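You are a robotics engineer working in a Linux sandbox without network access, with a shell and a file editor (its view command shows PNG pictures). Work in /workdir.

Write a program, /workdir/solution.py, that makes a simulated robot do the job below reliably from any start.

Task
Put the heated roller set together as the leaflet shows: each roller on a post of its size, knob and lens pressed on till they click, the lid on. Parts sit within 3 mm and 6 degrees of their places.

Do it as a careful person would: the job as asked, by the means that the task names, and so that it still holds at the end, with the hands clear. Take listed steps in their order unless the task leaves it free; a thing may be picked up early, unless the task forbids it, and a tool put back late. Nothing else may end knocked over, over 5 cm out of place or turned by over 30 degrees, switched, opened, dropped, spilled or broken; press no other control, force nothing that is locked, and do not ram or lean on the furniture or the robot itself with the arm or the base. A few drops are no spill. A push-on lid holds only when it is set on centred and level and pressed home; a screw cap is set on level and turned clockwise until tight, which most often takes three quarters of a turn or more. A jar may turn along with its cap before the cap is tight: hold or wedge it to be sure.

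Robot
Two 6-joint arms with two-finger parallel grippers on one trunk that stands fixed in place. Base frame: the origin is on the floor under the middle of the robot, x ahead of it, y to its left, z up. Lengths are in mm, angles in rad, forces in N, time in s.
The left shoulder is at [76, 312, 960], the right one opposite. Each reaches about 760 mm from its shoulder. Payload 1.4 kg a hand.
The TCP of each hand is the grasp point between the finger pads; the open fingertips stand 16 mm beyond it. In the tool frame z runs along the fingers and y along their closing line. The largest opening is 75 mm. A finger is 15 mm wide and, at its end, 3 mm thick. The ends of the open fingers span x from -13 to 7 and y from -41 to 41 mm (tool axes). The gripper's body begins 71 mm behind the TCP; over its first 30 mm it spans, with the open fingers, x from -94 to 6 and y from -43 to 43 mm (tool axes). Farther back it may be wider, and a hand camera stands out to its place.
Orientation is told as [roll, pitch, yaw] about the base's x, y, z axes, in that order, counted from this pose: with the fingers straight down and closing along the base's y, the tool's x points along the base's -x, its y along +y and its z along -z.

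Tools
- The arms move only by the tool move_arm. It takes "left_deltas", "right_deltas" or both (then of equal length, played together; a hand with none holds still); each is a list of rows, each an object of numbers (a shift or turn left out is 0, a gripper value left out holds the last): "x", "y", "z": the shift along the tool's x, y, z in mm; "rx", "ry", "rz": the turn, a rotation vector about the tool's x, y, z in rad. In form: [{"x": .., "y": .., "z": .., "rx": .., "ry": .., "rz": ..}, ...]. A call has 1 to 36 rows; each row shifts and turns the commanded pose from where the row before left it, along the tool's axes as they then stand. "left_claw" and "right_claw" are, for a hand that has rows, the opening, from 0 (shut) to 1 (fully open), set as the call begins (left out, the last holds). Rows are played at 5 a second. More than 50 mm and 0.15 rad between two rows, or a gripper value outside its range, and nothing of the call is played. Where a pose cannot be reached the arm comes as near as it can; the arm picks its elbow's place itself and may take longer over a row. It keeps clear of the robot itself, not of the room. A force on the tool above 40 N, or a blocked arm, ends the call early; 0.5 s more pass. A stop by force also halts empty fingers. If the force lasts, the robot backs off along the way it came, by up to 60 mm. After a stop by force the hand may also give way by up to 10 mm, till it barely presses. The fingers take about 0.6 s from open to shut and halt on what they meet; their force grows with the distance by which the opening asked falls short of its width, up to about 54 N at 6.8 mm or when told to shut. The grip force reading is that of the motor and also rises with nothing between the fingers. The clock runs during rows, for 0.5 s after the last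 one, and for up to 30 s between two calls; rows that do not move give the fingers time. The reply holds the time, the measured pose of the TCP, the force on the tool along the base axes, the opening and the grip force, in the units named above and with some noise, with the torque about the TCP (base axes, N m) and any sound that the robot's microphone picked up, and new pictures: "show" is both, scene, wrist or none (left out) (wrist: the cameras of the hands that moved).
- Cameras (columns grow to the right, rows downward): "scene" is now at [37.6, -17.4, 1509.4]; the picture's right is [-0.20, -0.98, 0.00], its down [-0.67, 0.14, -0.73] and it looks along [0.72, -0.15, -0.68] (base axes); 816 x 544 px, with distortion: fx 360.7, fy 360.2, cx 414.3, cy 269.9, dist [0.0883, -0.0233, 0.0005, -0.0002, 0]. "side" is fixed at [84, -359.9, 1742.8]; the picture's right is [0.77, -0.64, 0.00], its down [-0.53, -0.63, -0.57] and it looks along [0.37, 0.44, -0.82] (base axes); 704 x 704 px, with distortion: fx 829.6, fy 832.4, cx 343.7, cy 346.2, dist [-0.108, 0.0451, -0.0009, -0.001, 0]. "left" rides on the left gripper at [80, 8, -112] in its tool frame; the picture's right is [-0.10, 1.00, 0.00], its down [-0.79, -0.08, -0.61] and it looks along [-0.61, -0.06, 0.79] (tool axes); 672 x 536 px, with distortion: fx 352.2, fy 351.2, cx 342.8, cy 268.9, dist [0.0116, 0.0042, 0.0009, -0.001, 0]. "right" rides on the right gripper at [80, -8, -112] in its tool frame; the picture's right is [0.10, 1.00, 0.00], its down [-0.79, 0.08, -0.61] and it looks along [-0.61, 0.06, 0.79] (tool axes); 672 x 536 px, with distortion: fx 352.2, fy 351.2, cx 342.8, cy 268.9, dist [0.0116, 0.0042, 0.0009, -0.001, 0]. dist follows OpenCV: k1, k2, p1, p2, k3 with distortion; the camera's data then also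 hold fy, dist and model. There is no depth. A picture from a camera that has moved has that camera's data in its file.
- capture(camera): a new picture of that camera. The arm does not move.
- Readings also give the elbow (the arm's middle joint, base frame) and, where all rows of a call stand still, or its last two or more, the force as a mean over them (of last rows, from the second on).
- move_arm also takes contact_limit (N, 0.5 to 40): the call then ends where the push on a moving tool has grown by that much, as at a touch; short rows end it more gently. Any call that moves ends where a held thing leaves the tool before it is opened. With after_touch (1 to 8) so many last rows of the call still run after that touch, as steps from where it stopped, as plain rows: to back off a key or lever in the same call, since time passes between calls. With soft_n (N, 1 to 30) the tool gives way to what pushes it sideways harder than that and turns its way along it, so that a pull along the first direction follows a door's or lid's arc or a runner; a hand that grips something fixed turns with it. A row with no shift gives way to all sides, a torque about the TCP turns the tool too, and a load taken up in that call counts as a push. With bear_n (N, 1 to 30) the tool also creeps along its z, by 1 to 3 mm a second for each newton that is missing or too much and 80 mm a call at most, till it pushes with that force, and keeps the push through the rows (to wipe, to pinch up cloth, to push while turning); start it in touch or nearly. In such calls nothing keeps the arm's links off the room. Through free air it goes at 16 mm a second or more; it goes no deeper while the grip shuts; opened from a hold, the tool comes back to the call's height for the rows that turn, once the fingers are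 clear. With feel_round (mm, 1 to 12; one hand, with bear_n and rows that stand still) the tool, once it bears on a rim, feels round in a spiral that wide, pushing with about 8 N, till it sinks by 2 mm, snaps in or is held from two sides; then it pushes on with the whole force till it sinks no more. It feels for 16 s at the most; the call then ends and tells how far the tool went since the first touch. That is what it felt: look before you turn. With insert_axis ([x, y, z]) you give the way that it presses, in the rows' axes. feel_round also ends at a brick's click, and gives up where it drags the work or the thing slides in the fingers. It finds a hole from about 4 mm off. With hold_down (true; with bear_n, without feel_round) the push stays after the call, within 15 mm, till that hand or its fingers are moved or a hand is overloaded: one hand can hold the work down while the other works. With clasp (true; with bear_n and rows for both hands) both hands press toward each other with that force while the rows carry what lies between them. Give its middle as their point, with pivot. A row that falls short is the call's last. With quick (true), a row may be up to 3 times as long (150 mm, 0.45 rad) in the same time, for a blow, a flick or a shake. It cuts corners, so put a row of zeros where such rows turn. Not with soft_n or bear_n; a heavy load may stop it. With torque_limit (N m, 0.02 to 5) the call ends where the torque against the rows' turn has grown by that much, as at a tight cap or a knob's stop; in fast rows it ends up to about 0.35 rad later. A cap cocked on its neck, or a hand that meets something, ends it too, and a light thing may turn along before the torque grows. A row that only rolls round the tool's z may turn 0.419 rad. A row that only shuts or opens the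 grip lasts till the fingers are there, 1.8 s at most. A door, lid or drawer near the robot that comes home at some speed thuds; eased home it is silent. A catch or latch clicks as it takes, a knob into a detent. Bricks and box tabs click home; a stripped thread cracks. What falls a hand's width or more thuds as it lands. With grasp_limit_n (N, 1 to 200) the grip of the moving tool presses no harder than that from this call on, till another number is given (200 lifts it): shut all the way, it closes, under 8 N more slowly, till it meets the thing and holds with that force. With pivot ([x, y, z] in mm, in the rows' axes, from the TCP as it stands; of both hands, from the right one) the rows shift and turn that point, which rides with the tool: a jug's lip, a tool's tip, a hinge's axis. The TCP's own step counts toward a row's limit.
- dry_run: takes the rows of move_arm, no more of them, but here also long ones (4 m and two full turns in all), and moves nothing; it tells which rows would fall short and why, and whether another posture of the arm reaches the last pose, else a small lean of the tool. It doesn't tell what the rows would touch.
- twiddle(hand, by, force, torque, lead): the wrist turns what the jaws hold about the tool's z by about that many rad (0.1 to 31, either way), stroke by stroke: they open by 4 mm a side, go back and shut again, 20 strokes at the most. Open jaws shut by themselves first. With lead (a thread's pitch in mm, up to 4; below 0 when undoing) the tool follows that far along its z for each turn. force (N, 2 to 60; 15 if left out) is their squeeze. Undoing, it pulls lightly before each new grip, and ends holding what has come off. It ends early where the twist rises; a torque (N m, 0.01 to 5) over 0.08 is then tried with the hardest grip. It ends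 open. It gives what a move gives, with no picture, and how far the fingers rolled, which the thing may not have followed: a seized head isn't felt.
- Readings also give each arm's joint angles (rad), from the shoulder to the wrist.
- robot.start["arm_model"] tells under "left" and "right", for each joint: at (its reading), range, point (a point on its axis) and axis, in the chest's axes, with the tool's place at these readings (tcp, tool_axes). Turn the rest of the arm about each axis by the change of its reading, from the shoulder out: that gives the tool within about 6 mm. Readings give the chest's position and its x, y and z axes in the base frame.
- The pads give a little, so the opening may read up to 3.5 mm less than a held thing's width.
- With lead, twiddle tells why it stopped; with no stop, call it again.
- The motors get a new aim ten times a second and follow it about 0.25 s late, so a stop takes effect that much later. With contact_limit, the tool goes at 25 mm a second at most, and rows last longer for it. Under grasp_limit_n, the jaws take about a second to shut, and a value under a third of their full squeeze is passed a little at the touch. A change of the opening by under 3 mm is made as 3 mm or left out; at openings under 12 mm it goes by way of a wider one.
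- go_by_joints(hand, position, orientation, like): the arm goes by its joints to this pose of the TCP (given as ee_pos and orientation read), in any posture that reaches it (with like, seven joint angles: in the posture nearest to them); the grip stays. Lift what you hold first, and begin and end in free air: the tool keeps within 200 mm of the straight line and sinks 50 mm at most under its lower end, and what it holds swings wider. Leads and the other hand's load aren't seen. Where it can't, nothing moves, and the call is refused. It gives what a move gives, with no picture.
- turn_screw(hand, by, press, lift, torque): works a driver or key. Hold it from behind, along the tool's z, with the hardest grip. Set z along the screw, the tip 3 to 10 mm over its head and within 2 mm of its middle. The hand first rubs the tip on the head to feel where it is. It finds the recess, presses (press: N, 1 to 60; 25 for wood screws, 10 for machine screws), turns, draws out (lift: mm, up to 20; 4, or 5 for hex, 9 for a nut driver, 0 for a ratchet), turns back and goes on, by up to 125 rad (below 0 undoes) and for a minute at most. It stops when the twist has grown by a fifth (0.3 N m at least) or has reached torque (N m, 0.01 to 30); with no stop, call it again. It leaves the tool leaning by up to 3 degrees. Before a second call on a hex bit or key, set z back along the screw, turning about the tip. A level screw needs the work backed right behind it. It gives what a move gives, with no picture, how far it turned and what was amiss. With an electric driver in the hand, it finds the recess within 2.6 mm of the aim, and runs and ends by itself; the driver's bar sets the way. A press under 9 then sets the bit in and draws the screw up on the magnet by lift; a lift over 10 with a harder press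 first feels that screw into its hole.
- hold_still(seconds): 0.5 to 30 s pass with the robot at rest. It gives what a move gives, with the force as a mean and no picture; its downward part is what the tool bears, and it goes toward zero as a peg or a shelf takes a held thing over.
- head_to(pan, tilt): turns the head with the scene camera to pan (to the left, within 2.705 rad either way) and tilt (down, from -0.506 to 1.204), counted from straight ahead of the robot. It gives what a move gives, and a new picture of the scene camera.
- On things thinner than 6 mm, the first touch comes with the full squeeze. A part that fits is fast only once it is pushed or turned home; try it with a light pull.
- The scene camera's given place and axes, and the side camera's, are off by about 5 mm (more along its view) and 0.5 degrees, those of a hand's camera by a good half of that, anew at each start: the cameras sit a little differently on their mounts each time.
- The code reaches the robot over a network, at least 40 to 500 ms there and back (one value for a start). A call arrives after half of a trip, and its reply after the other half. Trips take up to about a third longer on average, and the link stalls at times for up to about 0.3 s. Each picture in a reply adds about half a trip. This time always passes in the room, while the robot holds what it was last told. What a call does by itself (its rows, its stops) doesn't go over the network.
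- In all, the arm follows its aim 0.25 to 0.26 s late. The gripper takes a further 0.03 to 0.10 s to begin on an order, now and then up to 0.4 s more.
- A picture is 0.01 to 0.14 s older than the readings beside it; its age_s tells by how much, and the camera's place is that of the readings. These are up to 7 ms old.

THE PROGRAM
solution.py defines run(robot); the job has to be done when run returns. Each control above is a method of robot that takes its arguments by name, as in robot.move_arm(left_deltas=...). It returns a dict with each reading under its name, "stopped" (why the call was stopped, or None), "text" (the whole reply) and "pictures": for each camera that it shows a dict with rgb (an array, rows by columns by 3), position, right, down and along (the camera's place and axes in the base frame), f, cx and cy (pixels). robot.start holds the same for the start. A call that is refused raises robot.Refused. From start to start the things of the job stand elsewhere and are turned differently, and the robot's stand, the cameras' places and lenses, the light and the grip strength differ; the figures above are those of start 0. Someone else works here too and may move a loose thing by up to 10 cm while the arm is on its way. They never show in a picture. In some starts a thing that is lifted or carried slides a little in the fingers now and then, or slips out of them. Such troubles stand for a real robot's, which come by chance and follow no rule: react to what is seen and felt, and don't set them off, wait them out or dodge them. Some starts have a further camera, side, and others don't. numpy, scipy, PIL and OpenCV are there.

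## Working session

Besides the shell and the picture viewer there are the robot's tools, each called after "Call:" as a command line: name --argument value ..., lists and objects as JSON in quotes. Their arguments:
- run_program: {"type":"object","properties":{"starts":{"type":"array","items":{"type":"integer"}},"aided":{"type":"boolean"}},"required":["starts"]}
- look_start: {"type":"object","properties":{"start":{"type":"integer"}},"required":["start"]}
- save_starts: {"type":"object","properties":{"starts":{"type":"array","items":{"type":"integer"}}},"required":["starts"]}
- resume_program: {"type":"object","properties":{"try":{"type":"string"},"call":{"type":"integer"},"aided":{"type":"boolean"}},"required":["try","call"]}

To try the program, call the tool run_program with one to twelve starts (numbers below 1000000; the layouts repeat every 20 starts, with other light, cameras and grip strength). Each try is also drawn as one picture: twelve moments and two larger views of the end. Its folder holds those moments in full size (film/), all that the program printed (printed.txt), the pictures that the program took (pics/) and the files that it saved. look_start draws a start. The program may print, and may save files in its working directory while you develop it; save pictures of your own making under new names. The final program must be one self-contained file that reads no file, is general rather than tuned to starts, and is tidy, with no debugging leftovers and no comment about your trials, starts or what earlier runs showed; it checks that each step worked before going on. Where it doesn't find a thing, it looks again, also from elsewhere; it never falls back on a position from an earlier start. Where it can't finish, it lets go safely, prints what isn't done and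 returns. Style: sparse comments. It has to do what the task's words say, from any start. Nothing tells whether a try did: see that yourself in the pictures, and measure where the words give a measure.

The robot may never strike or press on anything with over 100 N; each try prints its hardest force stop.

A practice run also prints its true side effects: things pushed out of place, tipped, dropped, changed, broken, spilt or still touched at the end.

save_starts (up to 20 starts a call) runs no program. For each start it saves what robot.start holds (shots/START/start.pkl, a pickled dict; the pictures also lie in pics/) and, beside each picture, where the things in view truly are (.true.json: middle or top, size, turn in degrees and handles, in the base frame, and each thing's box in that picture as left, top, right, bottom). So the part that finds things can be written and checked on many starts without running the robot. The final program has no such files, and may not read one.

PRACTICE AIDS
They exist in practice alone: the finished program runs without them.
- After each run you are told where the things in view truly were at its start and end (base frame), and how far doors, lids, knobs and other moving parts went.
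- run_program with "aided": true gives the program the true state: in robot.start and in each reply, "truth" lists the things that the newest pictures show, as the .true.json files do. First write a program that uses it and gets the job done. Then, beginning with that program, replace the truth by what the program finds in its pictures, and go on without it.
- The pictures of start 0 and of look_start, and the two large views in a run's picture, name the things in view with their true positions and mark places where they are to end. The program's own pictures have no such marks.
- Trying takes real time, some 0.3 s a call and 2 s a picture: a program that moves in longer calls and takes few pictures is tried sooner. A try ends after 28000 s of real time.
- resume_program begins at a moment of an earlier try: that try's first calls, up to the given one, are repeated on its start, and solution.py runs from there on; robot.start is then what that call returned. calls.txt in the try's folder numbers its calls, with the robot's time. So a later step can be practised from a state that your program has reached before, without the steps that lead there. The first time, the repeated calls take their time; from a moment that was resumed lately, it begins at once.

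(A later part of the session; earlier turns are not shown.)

View /workdir/v/b.jpg

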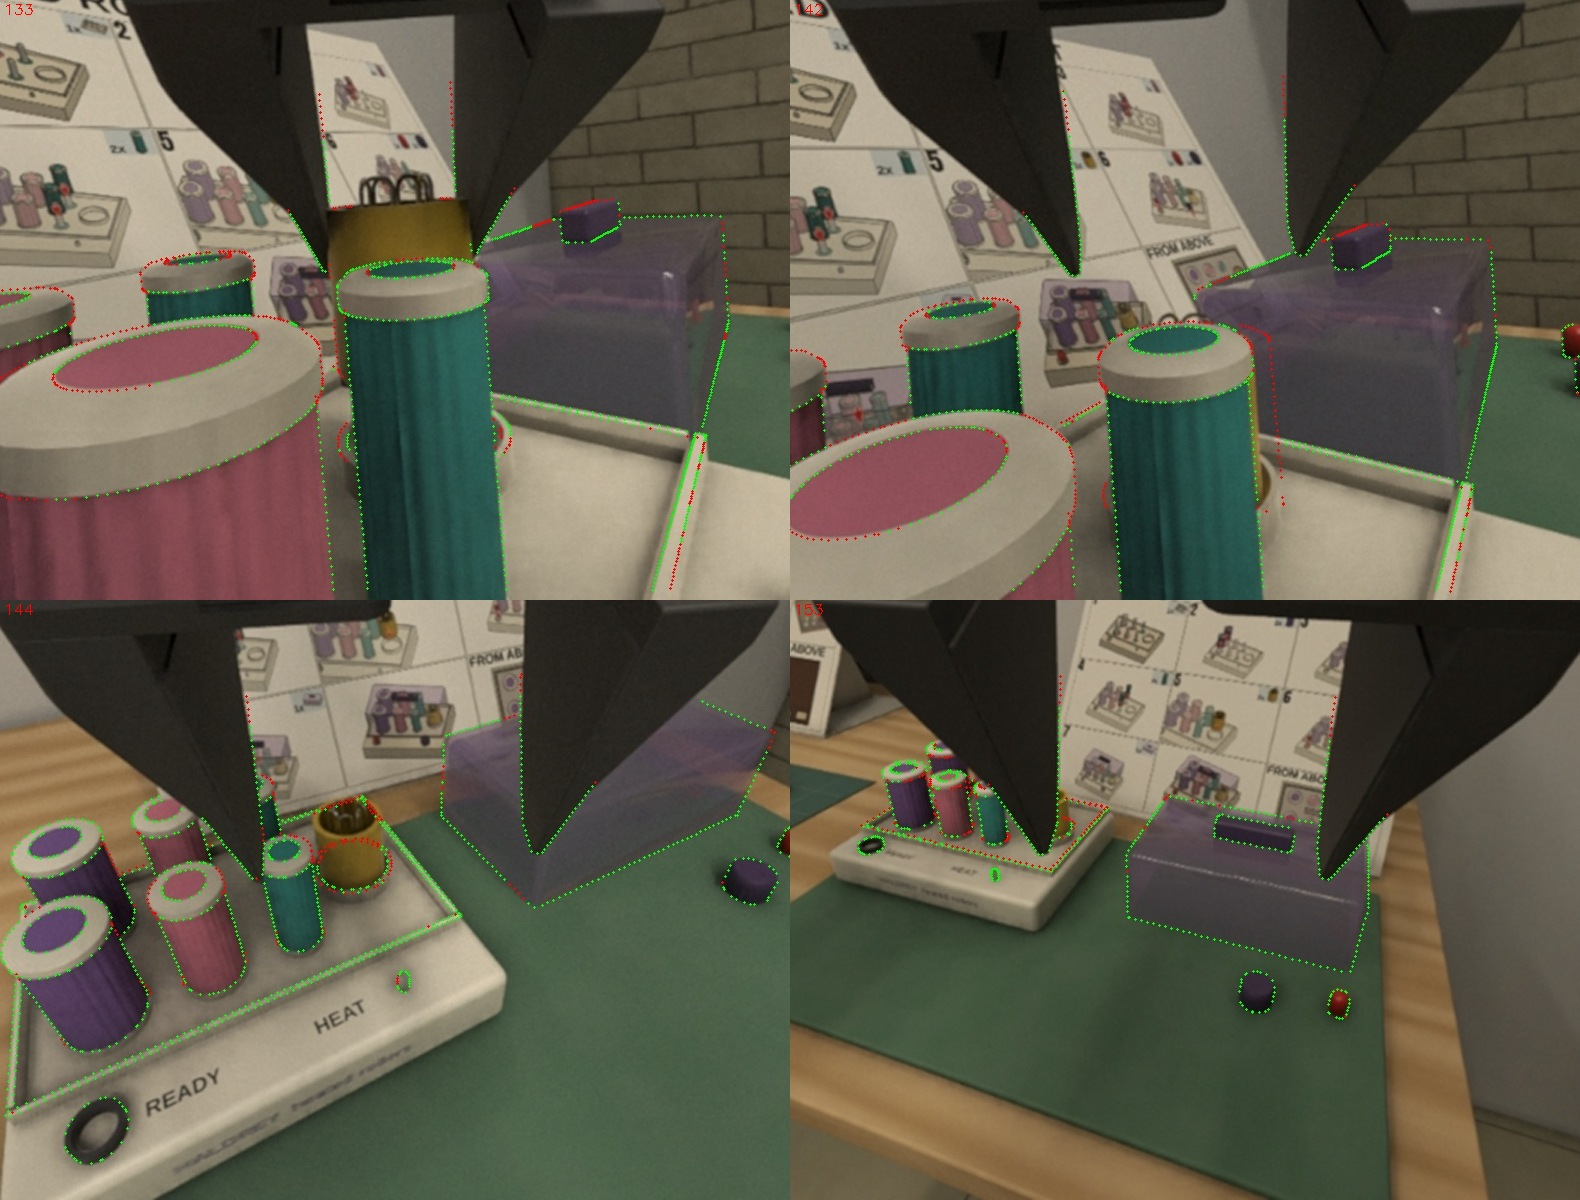

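View /workdir/v/a.jpg

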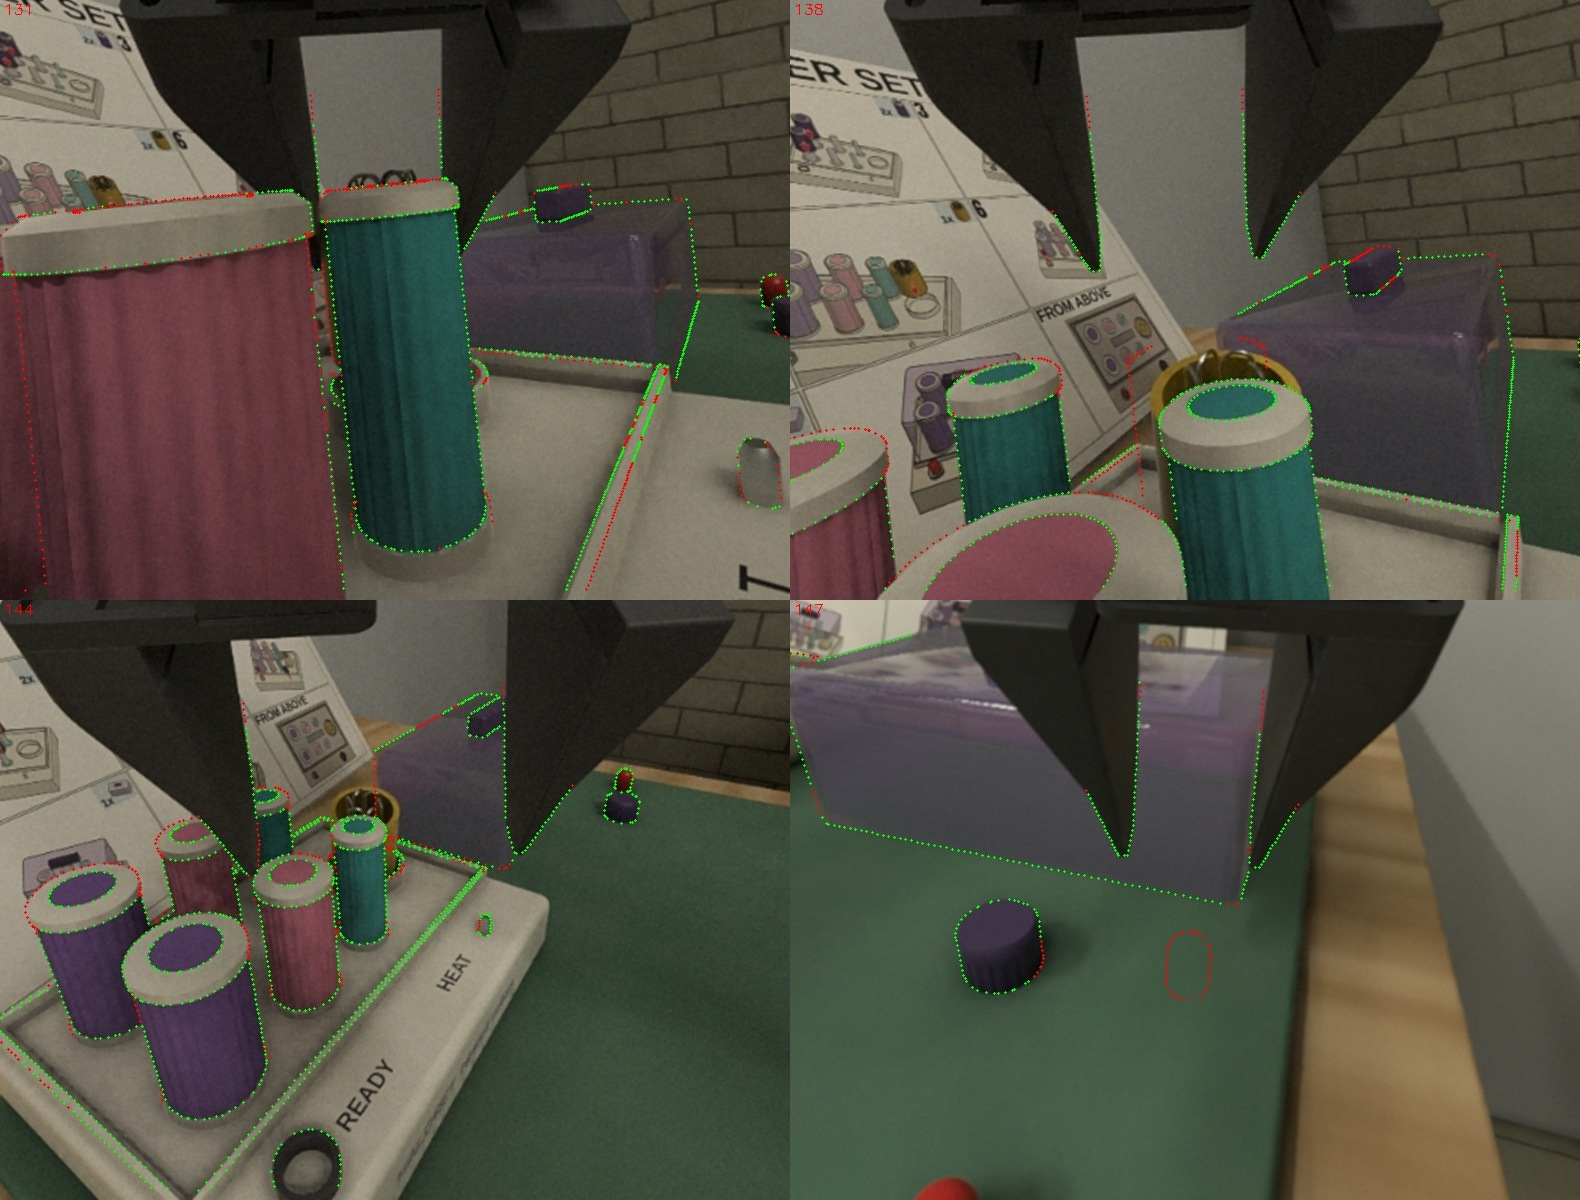

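```bash
cd /workdir; wc -l src/*.py; cat dev/mk.sh; cat src/a_base.py src/b_arm.py
```

```text
  100 src/a_base.py
  148 src/b_arm.py
  133 src/c_shapes.py
  162 src/d_view.py
  148 src/e_world.py
  241 src/f_bench.py
  180 src/g_moves.py
  268 src/h_job.py
   54 src/z_dev.py
 1434 total
#!/bin/sh
cd /workdir; cat src/[a-y]_*.py $1 src/z_dev.py > solution.py; python3 -m py_compile solution.py
"""Puts the heated roller set together in the leaflet's order. Lengths in mm, angles in rad."""
import itertools
import re

import cv2
import numpy as np
from scipy.spatial import ConvexHull
from scipy.spatial.transform import Rotation

DEG = np.pi / 180
UP = np.array([0., 0., 1.])


class Trouble(Exception):
    """A step didn't work."""


def vec(*values):
    return np.array(values, float)


def norm(v):
    return float(np.linalg.norm(v))


def unit(v):
    return v / (np.linalg.norm(v, axis=-1, keepdims=True) + 1e-12)


def ramp(x, zero, one):
    return np.clip((x - zero) / (one - zero), 0, 1)


def turn(rotvec):
    return cv2.Rodrigues(np.asarray(rotvec, float))[0]


def rotvec(R):
    return Rotation.from_matrix(R).as_rotvec()


def swing(a, b):
    """The least rotation that takes direction a to b."""
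    axis = np.cross(a, b)
    return turn(unit(axis) * np.arctan2(norm(axis), a @ b))


def pose(t=(0, 0, 0), R=np.eye(3)):
    T = np.eye(4)
    T[:3, :3], T[:3, 3] = R, t
    return T


def upright(t, yaw=0.):
    return pose(t, turn(UP * yaw))


def inv(T):
    return pose(-T[:3, :3].T @ T[:3, 3], T[:3, :3].T)


def place(T, points):
    return points @ T[:3, :3].T + T[:3, 3]


def shifted(T, d):
    return pose(T[:3, 3] + d, T[:3, :3])


def between(A, B, s):
    w = rotvec(A[:3, :3].T @ B[:3, :3])
    return pose(A[:3, 3] + s * (B[:3, 3] - A[:3, 3]), A[:3, :3] @ turn(s * w))


def apart(A, B):
    return norm(A[:3, 3] - B[:3, 3]), norm(rotvec(A[:3, :3].T @ B[:3, :3]))


def adjoint(T):
    """Carries a small shift and turn from the frame T into the frame that T is given in."""
    A = np.zeros((6, 6))
    A[:3, :3] = A[3:, 3:] = T[:3, :3]
    A[:3, 3:] = np.cross(T[:3, 3], T[:3, :3].T).T
    return A


def heading(T):
    return np.arctan2(T[1, 0], T[0, 0])


def half_turn(angle):
    """The angle, brought within a quarter turn of zero by half turns."""
    return (angle + np.pi / 2) % np.pi - np.pi / 2


def tool_axes(lean, azimuth, roll=0.):
    """Fingers down, then leaning away from the robot towards the azimuth."""
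    return Rotation.from_euler('xyz', [roll, -lean, azimuth]).as_matrix() @ np.diag([-1., 1, -1])


class Arm:
    """Moves one arm in terms of its readings, and makes up for the friction in its joints."""
    JOINTS = [0, 1, 3, 4, 5, 6]
    STIFFNESS = vec(80, 80, 80, 15, 10, 10)
    GRAIN = vec(1, 1, 1.5, 2, 2, 3) * 1e-3
    # How far each joint trails its command while it runs down and up.
    TRAIL = np.array([[-4, -26, -18, -12, -10, -8], [4, 27, 4, 14, 11, 8]]) * 1e-3

    def __init__(self, robot, side):
        self.robot, self.side = robot, side
        start = robot.start
        model = start['arm_model'][side]
        chest = pose(start['chest position'], np.array(start['chest axes']).T)
        self.zero = np.array(model['at'])[self.JOINTS]
        self.range = np.array(model['range'])[self.JOINTS]
        self.pivots = place(chest, np.array(model['point'])[self.JOINTS])
        self.axes = unit(np.array(model['axis'])[self.JOINTS] @ chest[:3, :3].T)
        self.rest = chest @ pose(model['tcp'], Rotation.from_matrix(np.array(model['tool_axes']).T).as_matrix())
        self.trail = self.TRAIL.copy()
        self.snapped = False
        self.read(start)
        self.command = self.reading

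    def forward(self, q):
        T, points, axes = np.eye(4), [], []
        for point, axis, angle in zip(self.pivots, self.axes, q - self.zero):
            points.append(place(T, point))
            axes.append(T[:3, :3] @ axis)
            R = turn(axis * angle)
            T = T @ pose(point - R @ point, R)
        T = T @ self.rest
        return T, np.vstack([np.cross(axes, T[:3, 3] - points).T, np.transpose(axes)])

    def inverse(self, goal, q):
        """Joint angles for a pose, and by how much they miss it."""
        scale = vec(1, 1, 1, 200, 200, 200)
        for _ in range(25):
            T, J = self.forward(q)
            miss = scale * np.r_[goal[:3, 3] - T[:3, 3], rotvec(goal[:3, :3] @ T[:3, :3].T)]
            if norm(miss) < .02:
                break
            J = J * scale[:, None]
            step = np.linalg.solve(J.T @ J + 30 * np.eye(6), J.T @ miss)
            q = np.clip(q + step * min(1, .4 / abs(step).max()), *self.range.T)
        return q, norm(miss)

    def bend(self, goal):
        """How far the elbow is bent at a pose; zero if that is out of reach or a joint is near its end."""
        q, miss = self.inverse(goal, vec(0, .7, 1.2, .5, 1.57, 0))
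        room = np.minimum(q - self.range[:, 0], self.range[:, 1] - q)
        return q[2] * (miss < .5 and q[2] > .6 and room.min() > .1)

    def bearing(self, point):
        return np.arctan2(*(point - self.pivots[1])[1::-1])

    def read(self, reply):
        get = lambda name: np.array(reply[f'{self.side}_{name}'], float)
        roll, pitch, yaw = get('orientation')
        self.reading = pose(get('ee_pos'), tool_axes(-pitch, yaw, roll))
        self.q = self.inverse(self.reading, get('joint angles')[self.JOINTS])[0]
        self.force = get('mean force' if f'{self.side}_mean force' in reply else 'force')
        self.opening = float(get('opening'))

    def play(self, commands, rest=0, **options):
        rows = []
        for goal in commands:
            first = self.command
            far, angle = apart(first, goal)
            count = int(max(far / 45, angle / .14)) + 1
            for k in range(count):
                T = between(first, goal, (k + 1) / count)
                step = inv(self.command) @ T
                rows.append(dict(zip(('x', 'y', 'z', 'rx', 'ry', 'rz'), [*step[:3, 3], *rotvec(step[:3, :3])])))
                self.command = T
        rows += [{'x': 0.}] * rest
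        while True:
            reply = self.robot.move_arm(**{self.side + '_deltas': rows[:36]}, **options)
            rows = rows[36:]
            self.read(reply)
            for sound in re.findall('snap|click|pop', str(reply.get('heard'))):
                self.snapped = sound != 'pop'
            if reply['stopped']:
                self.command = self.reading
            if reply['stopped'] or not rows:
                return reply

    def lead(self):
        return self.inverse(self.command, self.q)[0] - self.q

    def move(self, *goals, step=22., learn=True, **options):
        """Straight from goal to goal. Each joint's command leads it by its trail."""
        first, path = self.reading, []
        for goal in goals:
            far, angle = apart(first, goal)
            count = int(max(far / step, angle * 300 / step)) + 1
            path += [between(first, goal, (k + 1) / count) for k in range(count)]
            first = goal
        q = turning = self.q
        lead, way, commands = self.lead(), np.zeros(6), []
        for T in path:
            q = self.inverse(T, q)[0]
            going = abs(q - turning) > self.GRAIN
            way = np.where(going, np.sign(q - turning), way)
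            turning = np.where(going, q, turning)
            lead = np.where(way > 0, self.trail[1], np.where(way < 0, self.trail[0], lead))
            commands.append(self.forward(q + lead)[0])
        if self.play(commands, 2, **options)['stopped'] or learn and apart(self.reading, goal)[0] > 45:
            raise Trouble(f'the {self.side} arm was held up')
        if learn:
            self.learn(way, q)

    def learn(self, way, wanted):
        """What a joint fell short by adds to its trail, and partly to the opposite one, as a load would."""
        self.trail += (wanted - self.q) * abs(way) * (.5 + .2 * np.outer((-1, 1), way))
        usual = self.TRAIL[1] - self.TRAIL[0]
        width = np.clip(self.trail[1] - self.trail[0], .6 * usual, 1.5 * usual)
        self.trail = np.clip(self.trail.mean(0), -.06, .06) + np.outer((-.5, .5), width)

    def nudge(self, point, shift, twist=None):
        """Shifts a point that rides with the tool by a little: up or down with the shoulder, sideways with
        the wrist, whose short levers make the finest steps. A twist is about the vertical."""
        before, J = self.q, self.forward(self.q)[1]
        J = np.vstack([J[:3] + np.cross(J[3:].T, point - self.reading[:3, 3]).T, 100 * J[5]])
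        rows, joints = [0, 1], [3, 4]
        for row, joint, wanted in ((2, 1, shift[2]), (3, 5, twist is not None)):
            if wanted:
                rows, joints = rows + [row], joints + [joint]
        J, change = J[np.ix_(rows, joints)], np.zeros(6)
        change[joints] = np.linalg.solve(J.T @ J + 300 * np.eye(len(rows)), J.T @ np.r_[shift, 100 * (twist or 0)][rows])
        way = np.sign(change) * (abs(change) > .0015)
        lead = np.where(way > 0, self.trail[1], np.where(way < 0, self.trail[0], self.lead()))
        self.play([self.forward(before + change * abs(way) + lead)[0]], 2)
        self.learn(way, before + change)

    def bear(self, force):
        """Sets the commands so far below where the arm stands that it pushes down with this force."""
        lead = -self.forward(self.q)[1][2] * force / 1000 / self.STIFFNESS
        goal = self.forward(self.q + lead + self.trail.mean(0))[0]
        count = int(apart(self.command, goal)[0] / 8) + 1
        self.play([between(self.command, goal, (k + 1) / count) for k in range(count)], 2)

    def claw(self, opening):
        return {self.side + '_claw': float(np.clip(opening / 75, 0, 1))}

    def grip(self, opening):
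        self.play([], 6, **self.claw(opening))
```

```bash
cd /workdir; cat src/c_shapes.py src/d_view.py
```

```text
class Solid:
    """A convex piece of a thing. Its colour tells how its outline shows in a picture."""

    def __init__(self, corners, colour=None):
        self.corners, self.colour = np.array(corners, float), colour
        hull = ConvexHull(self.corners)
        self.planes = np.unique(hull.equations.round(4), axis=0)
        face, corner = np.nonzero(hull.neighbors > np.arange(len(hull.neighbors))[:, None])
        sides = hull.equations[np.c_[face, hull.neighbors[face, corner]]]
        ends = hull.simplices[face[:, None], (corner[:, None] + [1, 2]) % 3]
        sharp = (sides[:, 0, :3] * sides[:, 1, :3]).sum(1) < .9999
        self.sides, self.edges = sides[sharp], self.corners[ends[sharp]]
        self.middle = (self.corners.min(0) + self.corners.max(0)) / 2
        self.radius = np.linalg.norm(self.corners - self.middle, axis=1).max()

    def outline(self, eye, step):
        """Points on the outline as seen from the eye, their tangents and their ways out."""
        facing = self.sides[..., :3] @ eye + self.sides[..., 3] > 0
        rim = facing[:, 0] != facing[:, 1]
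        first, along = self.edges[rim, 0], self.edges[rim, 1] - self.edges[rim, 0]
        length = np.linalg.norm(along, axis=1)
        run = np.cumsum(length)
        marks = np.arange(step / 2, length.sum(), step)
        k = np.searchsorted(run, marks)
        points = first[k] + along[k] * (1 - (run[k] - marks) / length[k])[:, None]
        return points, unit(along[k]), unit(points - self.middle)

    def hides(self, points, eye, margin):
        ray = points - eye
        share = np.clip(ray @ (self.middle - eye) / (ray * ray).sum(1), 0, 1)
        near = np.linalg.norm(eye + share[:, None] * ray - self.middle, axis=1) < self.radius + 2
        start = self.planes[:, :3] @ eye + self.planes[:, 3] - margin[near, None]
        slope = ray[near] @ self.planes[:, :3].T + 1e-12
        meet = -start / slope
        enter = np.where(slope < 0, meet, 0).max(1, initial=0)
        leave = np.where(slope > 0, meet, 1).min(1, initial=1)
        near[near] = (leave > enter) & (enter > 0)
        return near

    def gap(self, points):
        return (points @ self.planes[:, :3].T + self.planes[:, 3]).max(1)

    def skin(self, step):
        """Points all over the surface."""
        axes = [np.linspace(a, b, int((b - a) / step) + 2) for a, b in zip(self.corners.min(0), self.corners.max(0))]
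        grid = np.stack(np.meshgrid(*axes), -1).reshape(-1, 3)
        gap = self.gap(grid)
        ridges = [np.linspace(a, b, int(norm(b - a) / step) + 2) for a, b in self.edges]
        return np.unique(np.vstack([grid[(gap < .1) & (gap > -step / 2)], *ridges]).round(1), axis=0)


def lathe(profile, colour=None, at=(0, 0, 0), sides=32):
    angles = np.arange(sides) * 2 * np.pi / sides
    return Solid([vec(r * np.cos(a), r * np.sin(a), z) + at for r, z in profile for a in angles], colour)


def drum(radius, low, high, colour=None, at=(0, 0, 0)):
    return lathe([(radius, low), (radius, high)], colour, at)


def block(xs, ys, zs, colour=None, bevel=0., sunk=False):
    """A box with rounded edges; if sunk, those of its foot are sharp."""
    inner = [(a + bevel, b - bevel) for a, b in (sorted(xs), sorted(ys), (zs[0] - sunk * bevel, zs[1]))]
    ways = unit(vec(*itertools.product((0, 1), repeat=3))[1:]) * bevel
    corners = [vec(inner[0][i], inner[1][j], inner[2][k]) + way * (2 * vec(i, j, k) - 1)
               for i, j, k in itertools.product((0, 1), repeat=3) for way in ways]
    return Solid(np.maximum(corners, (-np.inf, -np.inf, zs[0])), colour)


# The set's measures. A thing's origin is the middle of its foot; the heater's x points away from its panel.
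DECK, POST, RIM = 35.7, 49.8, 7.
SIZES = {  # colour; radius of flange, body, cap mark, post and ring mark; the posts' y
    'large': ('purple', 19.05, 18.15, 11.3, 11., 16.9, 68.),
    'medium': ('pink', 15.55, 14.7, 9.2, 8., 13.4, 18.),
    'small': ('teal', 12.5, 11.65, 7.3, 5.1, 10.3, -26.)}
POST_ROWS = (46., -14.)
SOCKET, SHAFT, CUP_RING, LID_SEAT = vec(-65, 75, DECK), vec(-65, -60, DECK), vec(16, -70, DECK), vec(16, 0, DECK)


def heater_shape():
    solids = [block((-84, 84), (-110, 110), (0, DECK), None, 5), drum(10.4, 0, 5.8, 'black', SOCKET),
              lathe([(2.9, 0), (2.9, 7.3), (1.9, 9.8)], 'dark', SHAFT), drum(22.9, 0, 8.7, None, CUP_RING),
              drum(23.2, 8.9, 9, 'bright', CUP_RING), drum(20.7, 8.9, 9, 'hollow', CUP_RING)]
    for colour, _, _, _, post, mark, y in SIZES.values():
        for x in POST_ROWS:
            solids += [drum(mark, 0, .1, colour, (x, y, DECK)),
                       lathe([(post, 0), (post, POST - 4.1), (post - 3, POST)], 'any', (x, y, DECK))]
    for way in (-1, 1):
        for xs, ys in ((way * vec(59.9, 62.2), (-105.2, 105.2)), (vec(-62.2, 62.2), way * vec(102.9, 105.2))):
            solids += [block(LID_SEAT[0] + xs, ys, DECK + vec(0, RIM - .1)),
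                       block(LID_SEAT[0] + xs, ys, DECK + vec(RIM - .1, RIM), 'bright')]
    return solids


def roller_shape(size):
    colour, flange, body, mark = SIZES[size][:4]
    return [drum(body, 4.2, 57.6, colour), drum(mark, 62.7, 62.8, colour), drum(flange, 0, 4.2, 'white'),
            lathe([(flange, 57.6), (flange, 61), (flange - 1.7, 62.7)], 'white')]


def cup_shape():
    return [lathe([(17.2, 0), (19, 2.6), (19, 45)], 'yellow'), drum(12, 45, 53)]


def knob_shape():
    return [lathe([(12.7, 0), (12.7, 16.1), (10.9, 17.9)], 'violet')]


def lens_shape():
    return [lathe([(6.8, 0), (6.8, 13.4), (6, 16.2), (4.1, 18.3), (1.5, 19.4)], 'red')]


def lid_shape():
    return [block((-56.6, 56.6), (-99.7, 99.7), (0, 71.8), 'tint', 3.5, True),
            block((-7.9, 7.9), (-34.6, 34.6), (71.8, 89.5), 'dark', 2.5)]


def finger_shape(side):
    """In tool axes, from the inner face."""
    cuts = [[(x, side * y, z) for x in (7, far) for y in (0, thick)]
            for z, far, thick in ((16, -4, 2.8), (-15.5, -32, 8.2), (-53, -62, 24.5))]
    return [Solid(cuts[0] + cuts[1], 'dark'), Solid(cuts[1] + cuts[2]), block((-70, 8), (0, side * 32), (-80, -53))]


def palm_shape():
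    return [block((-94, 8), (-45, 45), (-101, -56)), block((-94, 15), (-45, 45), (-200, -101))]


def camera_shape(x, y, z):
    return [block((x - 12, x + 24), (y - 15, y + 15), (z - 26, z + 10), None, 12),
            block((15, x), (y - 7, y + 7), (z - 18, z))]


HUES = {  # hue, half its width, and the saturations between which it comes to count
    'purple': (260, 28, .2, .3), 'pink': (338, 17, .2, .3), 'teal': (177, 16, .3, .42), 'yellow': (43, 9, .52, .64),
    'red': (2, 16, .55, .7), 'violet': (262, 55, .07, .13)}
LIGHTER = {'dark': -1, 'hollow': -1, 'bright': 1}
FAINT = ['any', 'bright', 'hollow']


def member(rgb, colour):
    """How much each white-balanced pixel is of this colour, from 0 to 1."""
    hsv = cv2.cvtColor(np.ascontiguousarray(rgb, np.float32).reshape(1, -1, 3), cv2.COLOR_RGB2HSV)
    hue, sat, value = hsv[0].T.reshape(3, *rgb.shape[:-1])
    if colour == 'tint':
        return ramp(rgb @ np.float32([.35, -1, .65]) / (rgb.mean(-1) + .03), -.2, .2)
    if colour == 'white':
        return ramp(sat, .27, .15) * ramp(value, .3, .45)
    if colour == 'black':
        return ramp(value, .42, .3) * ramp(sat, .3, .2)
    middle, width, pale, full = HUES[colour]
    off = abs((hue - middle + 180) % 360 - 180)
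    return ramp(off, width * 1.25, width * .75) * ramp(sat, pale, full) * ramp(value, .06, .12)


def camera_pose(picture):
    U, _, V = np.linalg.svd(np.array([picture['right'], picture['down'], picture['along']], float).T)
    return pose(picture['position'], U @ V)


class View:
    """A picture, with the frame of the camera that took it."""

    def __init__(self, picture, camera):
        self.camera = camera
        self.focal = vec(picture['f'], picture.get('fy', picture['f']))
        self.centre = vec(picture['cx'], picture['cy'])
        self.dist = vec(*picture.get('dist', [0] * 5))
        rgb = picture['rgb']
        self.size = vec(*rgb.shape[1::-1])
        small = cv2.resize(rgb, None, fx=.25, fy=.25, interpolation=cv2.INTER_AREA).reshape(-1, 3) + np.float32(1)
        low, high = small.min(1), small.max(1)
        grey = (low > .62 * high) & (high < 250)
        white = np.median(small[grey & (low >= np.percentile(low[grey], 88))], 0)
        camera.casts.append(white / white[1])
        white = np.median(camera.casts, 0) * max(white[1], 150)
        self.image = cv2.GaussianBlur((rgb / white).astype(np.float32), (0, 0), .7)
        self.maps = {}

    def project(self, points):
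        local = place(inv(self.camera.pose), points)
        x, y = np.moveaxis(local[..., :2] / np.maximum(local[..., 2:], 1), -1, 0)
        r = np.minimum(x * x + y * y, 2)
        k1, k2, p1, p2, k3 = self.dist
        gain = 1 + r * (k1 + r * (k2 + r * k3))
        bent = [x * gain + 2 * p1 * x * y + p2 * (r + 2 * x * x), y * gain + 2 * p2 * x * y + p1 * (r + 2 * y * y)]
        return np.stack(bent, -1) * self.focal + self.centre

    def rays(self, pixels):
        flat = ((pixels - self.centre) / self.focal).reshape(-1, 1, 2)
        flat = cv2.undistortPoints(flat, np.eye(3), self.dist)[:, 0]
        return np.c_[flat, np.ones(len(flat))] @ self.camera.pose[:3, :3].T

    def shows(self, pixels, border=5):
        return ((pixels > border) & (pixels < self.size - border - 1)).all(-1)

    def share(self, colour):
        if colour not in self.maps:
            self.maps[colour] = member(self.image, colour).astype(np.float32)
        return self.maps[colour]

    def blobs(self, colour, least=6):
        """The rays to the patches of a colour, the largest first."""
        mask = cv2.morphologyEx(np.uint8(self.share(colour) > .5), cv2.MORPH_OPEN, np.ones((2, 2)))
        _, _, stats, middles = cv2.connectedComponentsWithStats(mask)
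        order = [k for k in 1 + np.argsort(-stats[1:, 4]) if stats[k, 4] >= least][:12]
        return self.rays(middles[order] - .5) if order else np.zeros((0, 3))

    def sample(self, image, pixels):
        return cv2.remap(image, pixels.astype(np.float32), None, cv2.INTER_LINEAR)

    def likeness(self, edges, moves, depth):
        """For each move of the edges: how far their colours then lie inside them and not outside."""
        points = np.einsum('mij,nj->mni', moves[:, :3, :3], edges.points) + moves[:, None, :3, 3]
        pixels = self.project(points)
        across = edges.normals * np.maximum(depth * edges.scale, 1.3)[:, None]
        total = np.zeros(len(moves))
        for colour in set(edges.colours):
            these, share = edges.colours == colour, self.share(colour)
            inside = self.sample(share, pixels[:, these] - across[these])
            outside = self.sample(share, pixels[:, these] + across[these])
            total += (inside * (1 - outside)).sum(1)
        return total

    def seek(self, edges, reach):
        """Searches across each edge for the step that its colour makes; gives its offset and its weight."""
        steps = np.arange(-np.ceil(reach.max()) - 3, np.ceil(reach.max()) + 3.1, .5)
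        pixels = edges.pixels[:, None] + steps[:, None] * edges.normals[:, None]
        aside = 1.2 * edges.normals[:, None, ::-1] * [1, -1]
        line = sum(self.sample(self.image, pixels + k * aside) for k in (-1, 0, 1)) / 3
        slope = np.linalg.norm(line[:, 2:] - line[:, :-2], axis=2)
        inside, outside, steps = line[:, 1:-9], line[:, 9:-1], steps[5:-5]
        before, here, after = slope[:, 3:-5], slope[:, 4:-4], slope[:, 5:-3]
        light_in, light_out = inside.mean(2), outside.mean(2)
        contrast = here / (light_in + light_out + .15)
        score = (here >= before) * (here > after) * (contrast > .015) * contrast / (contrast + .05)
        score *= self.shows(pixels[:, 5:-5], 3) * (abs(steps) <= reach[:, None])
        for colour in set(edges.colours) - {'any'}:
            these = edges.colours == colour
            if colour in LIGHTER:
                score[these] *= ramp(LIGHTER[colour] * (light_in - light_out) / (light_in + light_out + .01), .01, .08)[these]
            else:
                score[these] *= ramp(member(inside[these], colour) - member(outside[these], colour), .05, .5)
        best = (score * np.exp(-1.4 * (steps / reach[:, None]) ** 2)).argmax(1)
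        at = np.arange(len(best)), best
        bend = np.minimum(before[at] - 2 * here[at] + after[at], -1e-6)
        return steps[best] + np.clip(.25 * (before[at] - after[at]) / bend, -.5, .5), score[at]


class Edges:
    """The points of some things' outlines that a view should show."""

    def __init__(self, view, things, others=(), spacing=4.):
        eye = view.camera.pose[:3, 3]
        poses = {thing: thing.pose for thing in (*things, *others)}
        rows, solids = [np.zeros((0, 11))], []
        for k, thing in enumerate(things):
            T = poses[thing]
            local = place(inv(T), eye)
            for solid in thing.solids:
                if solid.colour:
                    step = spacing * norm(solid.middle - local) / view.focal[0]
                    points, along, out = solid.outline(local, min(step, solid.radius / 3))
                    rows.append(np.c_[place(T, points), along @ T[:3, :3].T, out @ T[:3, :3].T,
                                      np.tile([k, len(solids)], (len(points), 1))])
                    solids.append(solid)
        rows = np.vstack(rows)
        self.whole = np.bincount(rows[:, 9].astype(int), minlength=len(things))
        depth = place(inv(view.camera.pose), rows[:, :3])[:, 2]
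        rows = rows[(depth > 25) & view.shows(view.project(rows[:, :3]))]
        for thing, T in poses.items():
            local, points = place(inv(T), eye), place(inv(T), rows[:, :3])
            own = rows[:, 9] == (things.index(thing) if thing in things else -1)
            margin, hidden = np.where(own, -.3, 1.), np.zeros(len(rows), bool)
            for solid in thing.solids:
                hidden |= solid.hides(points, local, margin)
            rows = rows[~hidden]
        self.points, self.owner = rows[:, :3], rows[:, 9].astype(int)
        self.solids = rows[:, 10].astype(int)
        self.colours = np.array([solid.colour for solid in solids], 'U6')[self.solids]
        self.pixels = view.project(self.points)
        self.scale = view.focal[0] / np.linalg.norm(self.points - eye, axis=1)
        normals = unit(view.project(self.points + .1 * rows[:, 3:6]) - self.pixels)[:, ::-1] * [1, -1]
        out = view.project(self.points + .1 * rows[:, 6:9]) - self.pixels
        self.normals = normals * np.sign((out * normals).sum(1))[:, None]

    def keep(self, these):
        for name in ('points', 'owner', 'solids', 'colours', 'pixels', 'scale', 'normals'):
            setattr(self, name, getattr(self, name)[these])
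        return self

    def tinted(self):
        return self.keep(np.isin(self.colours, [*HUES, 'tint']))
```

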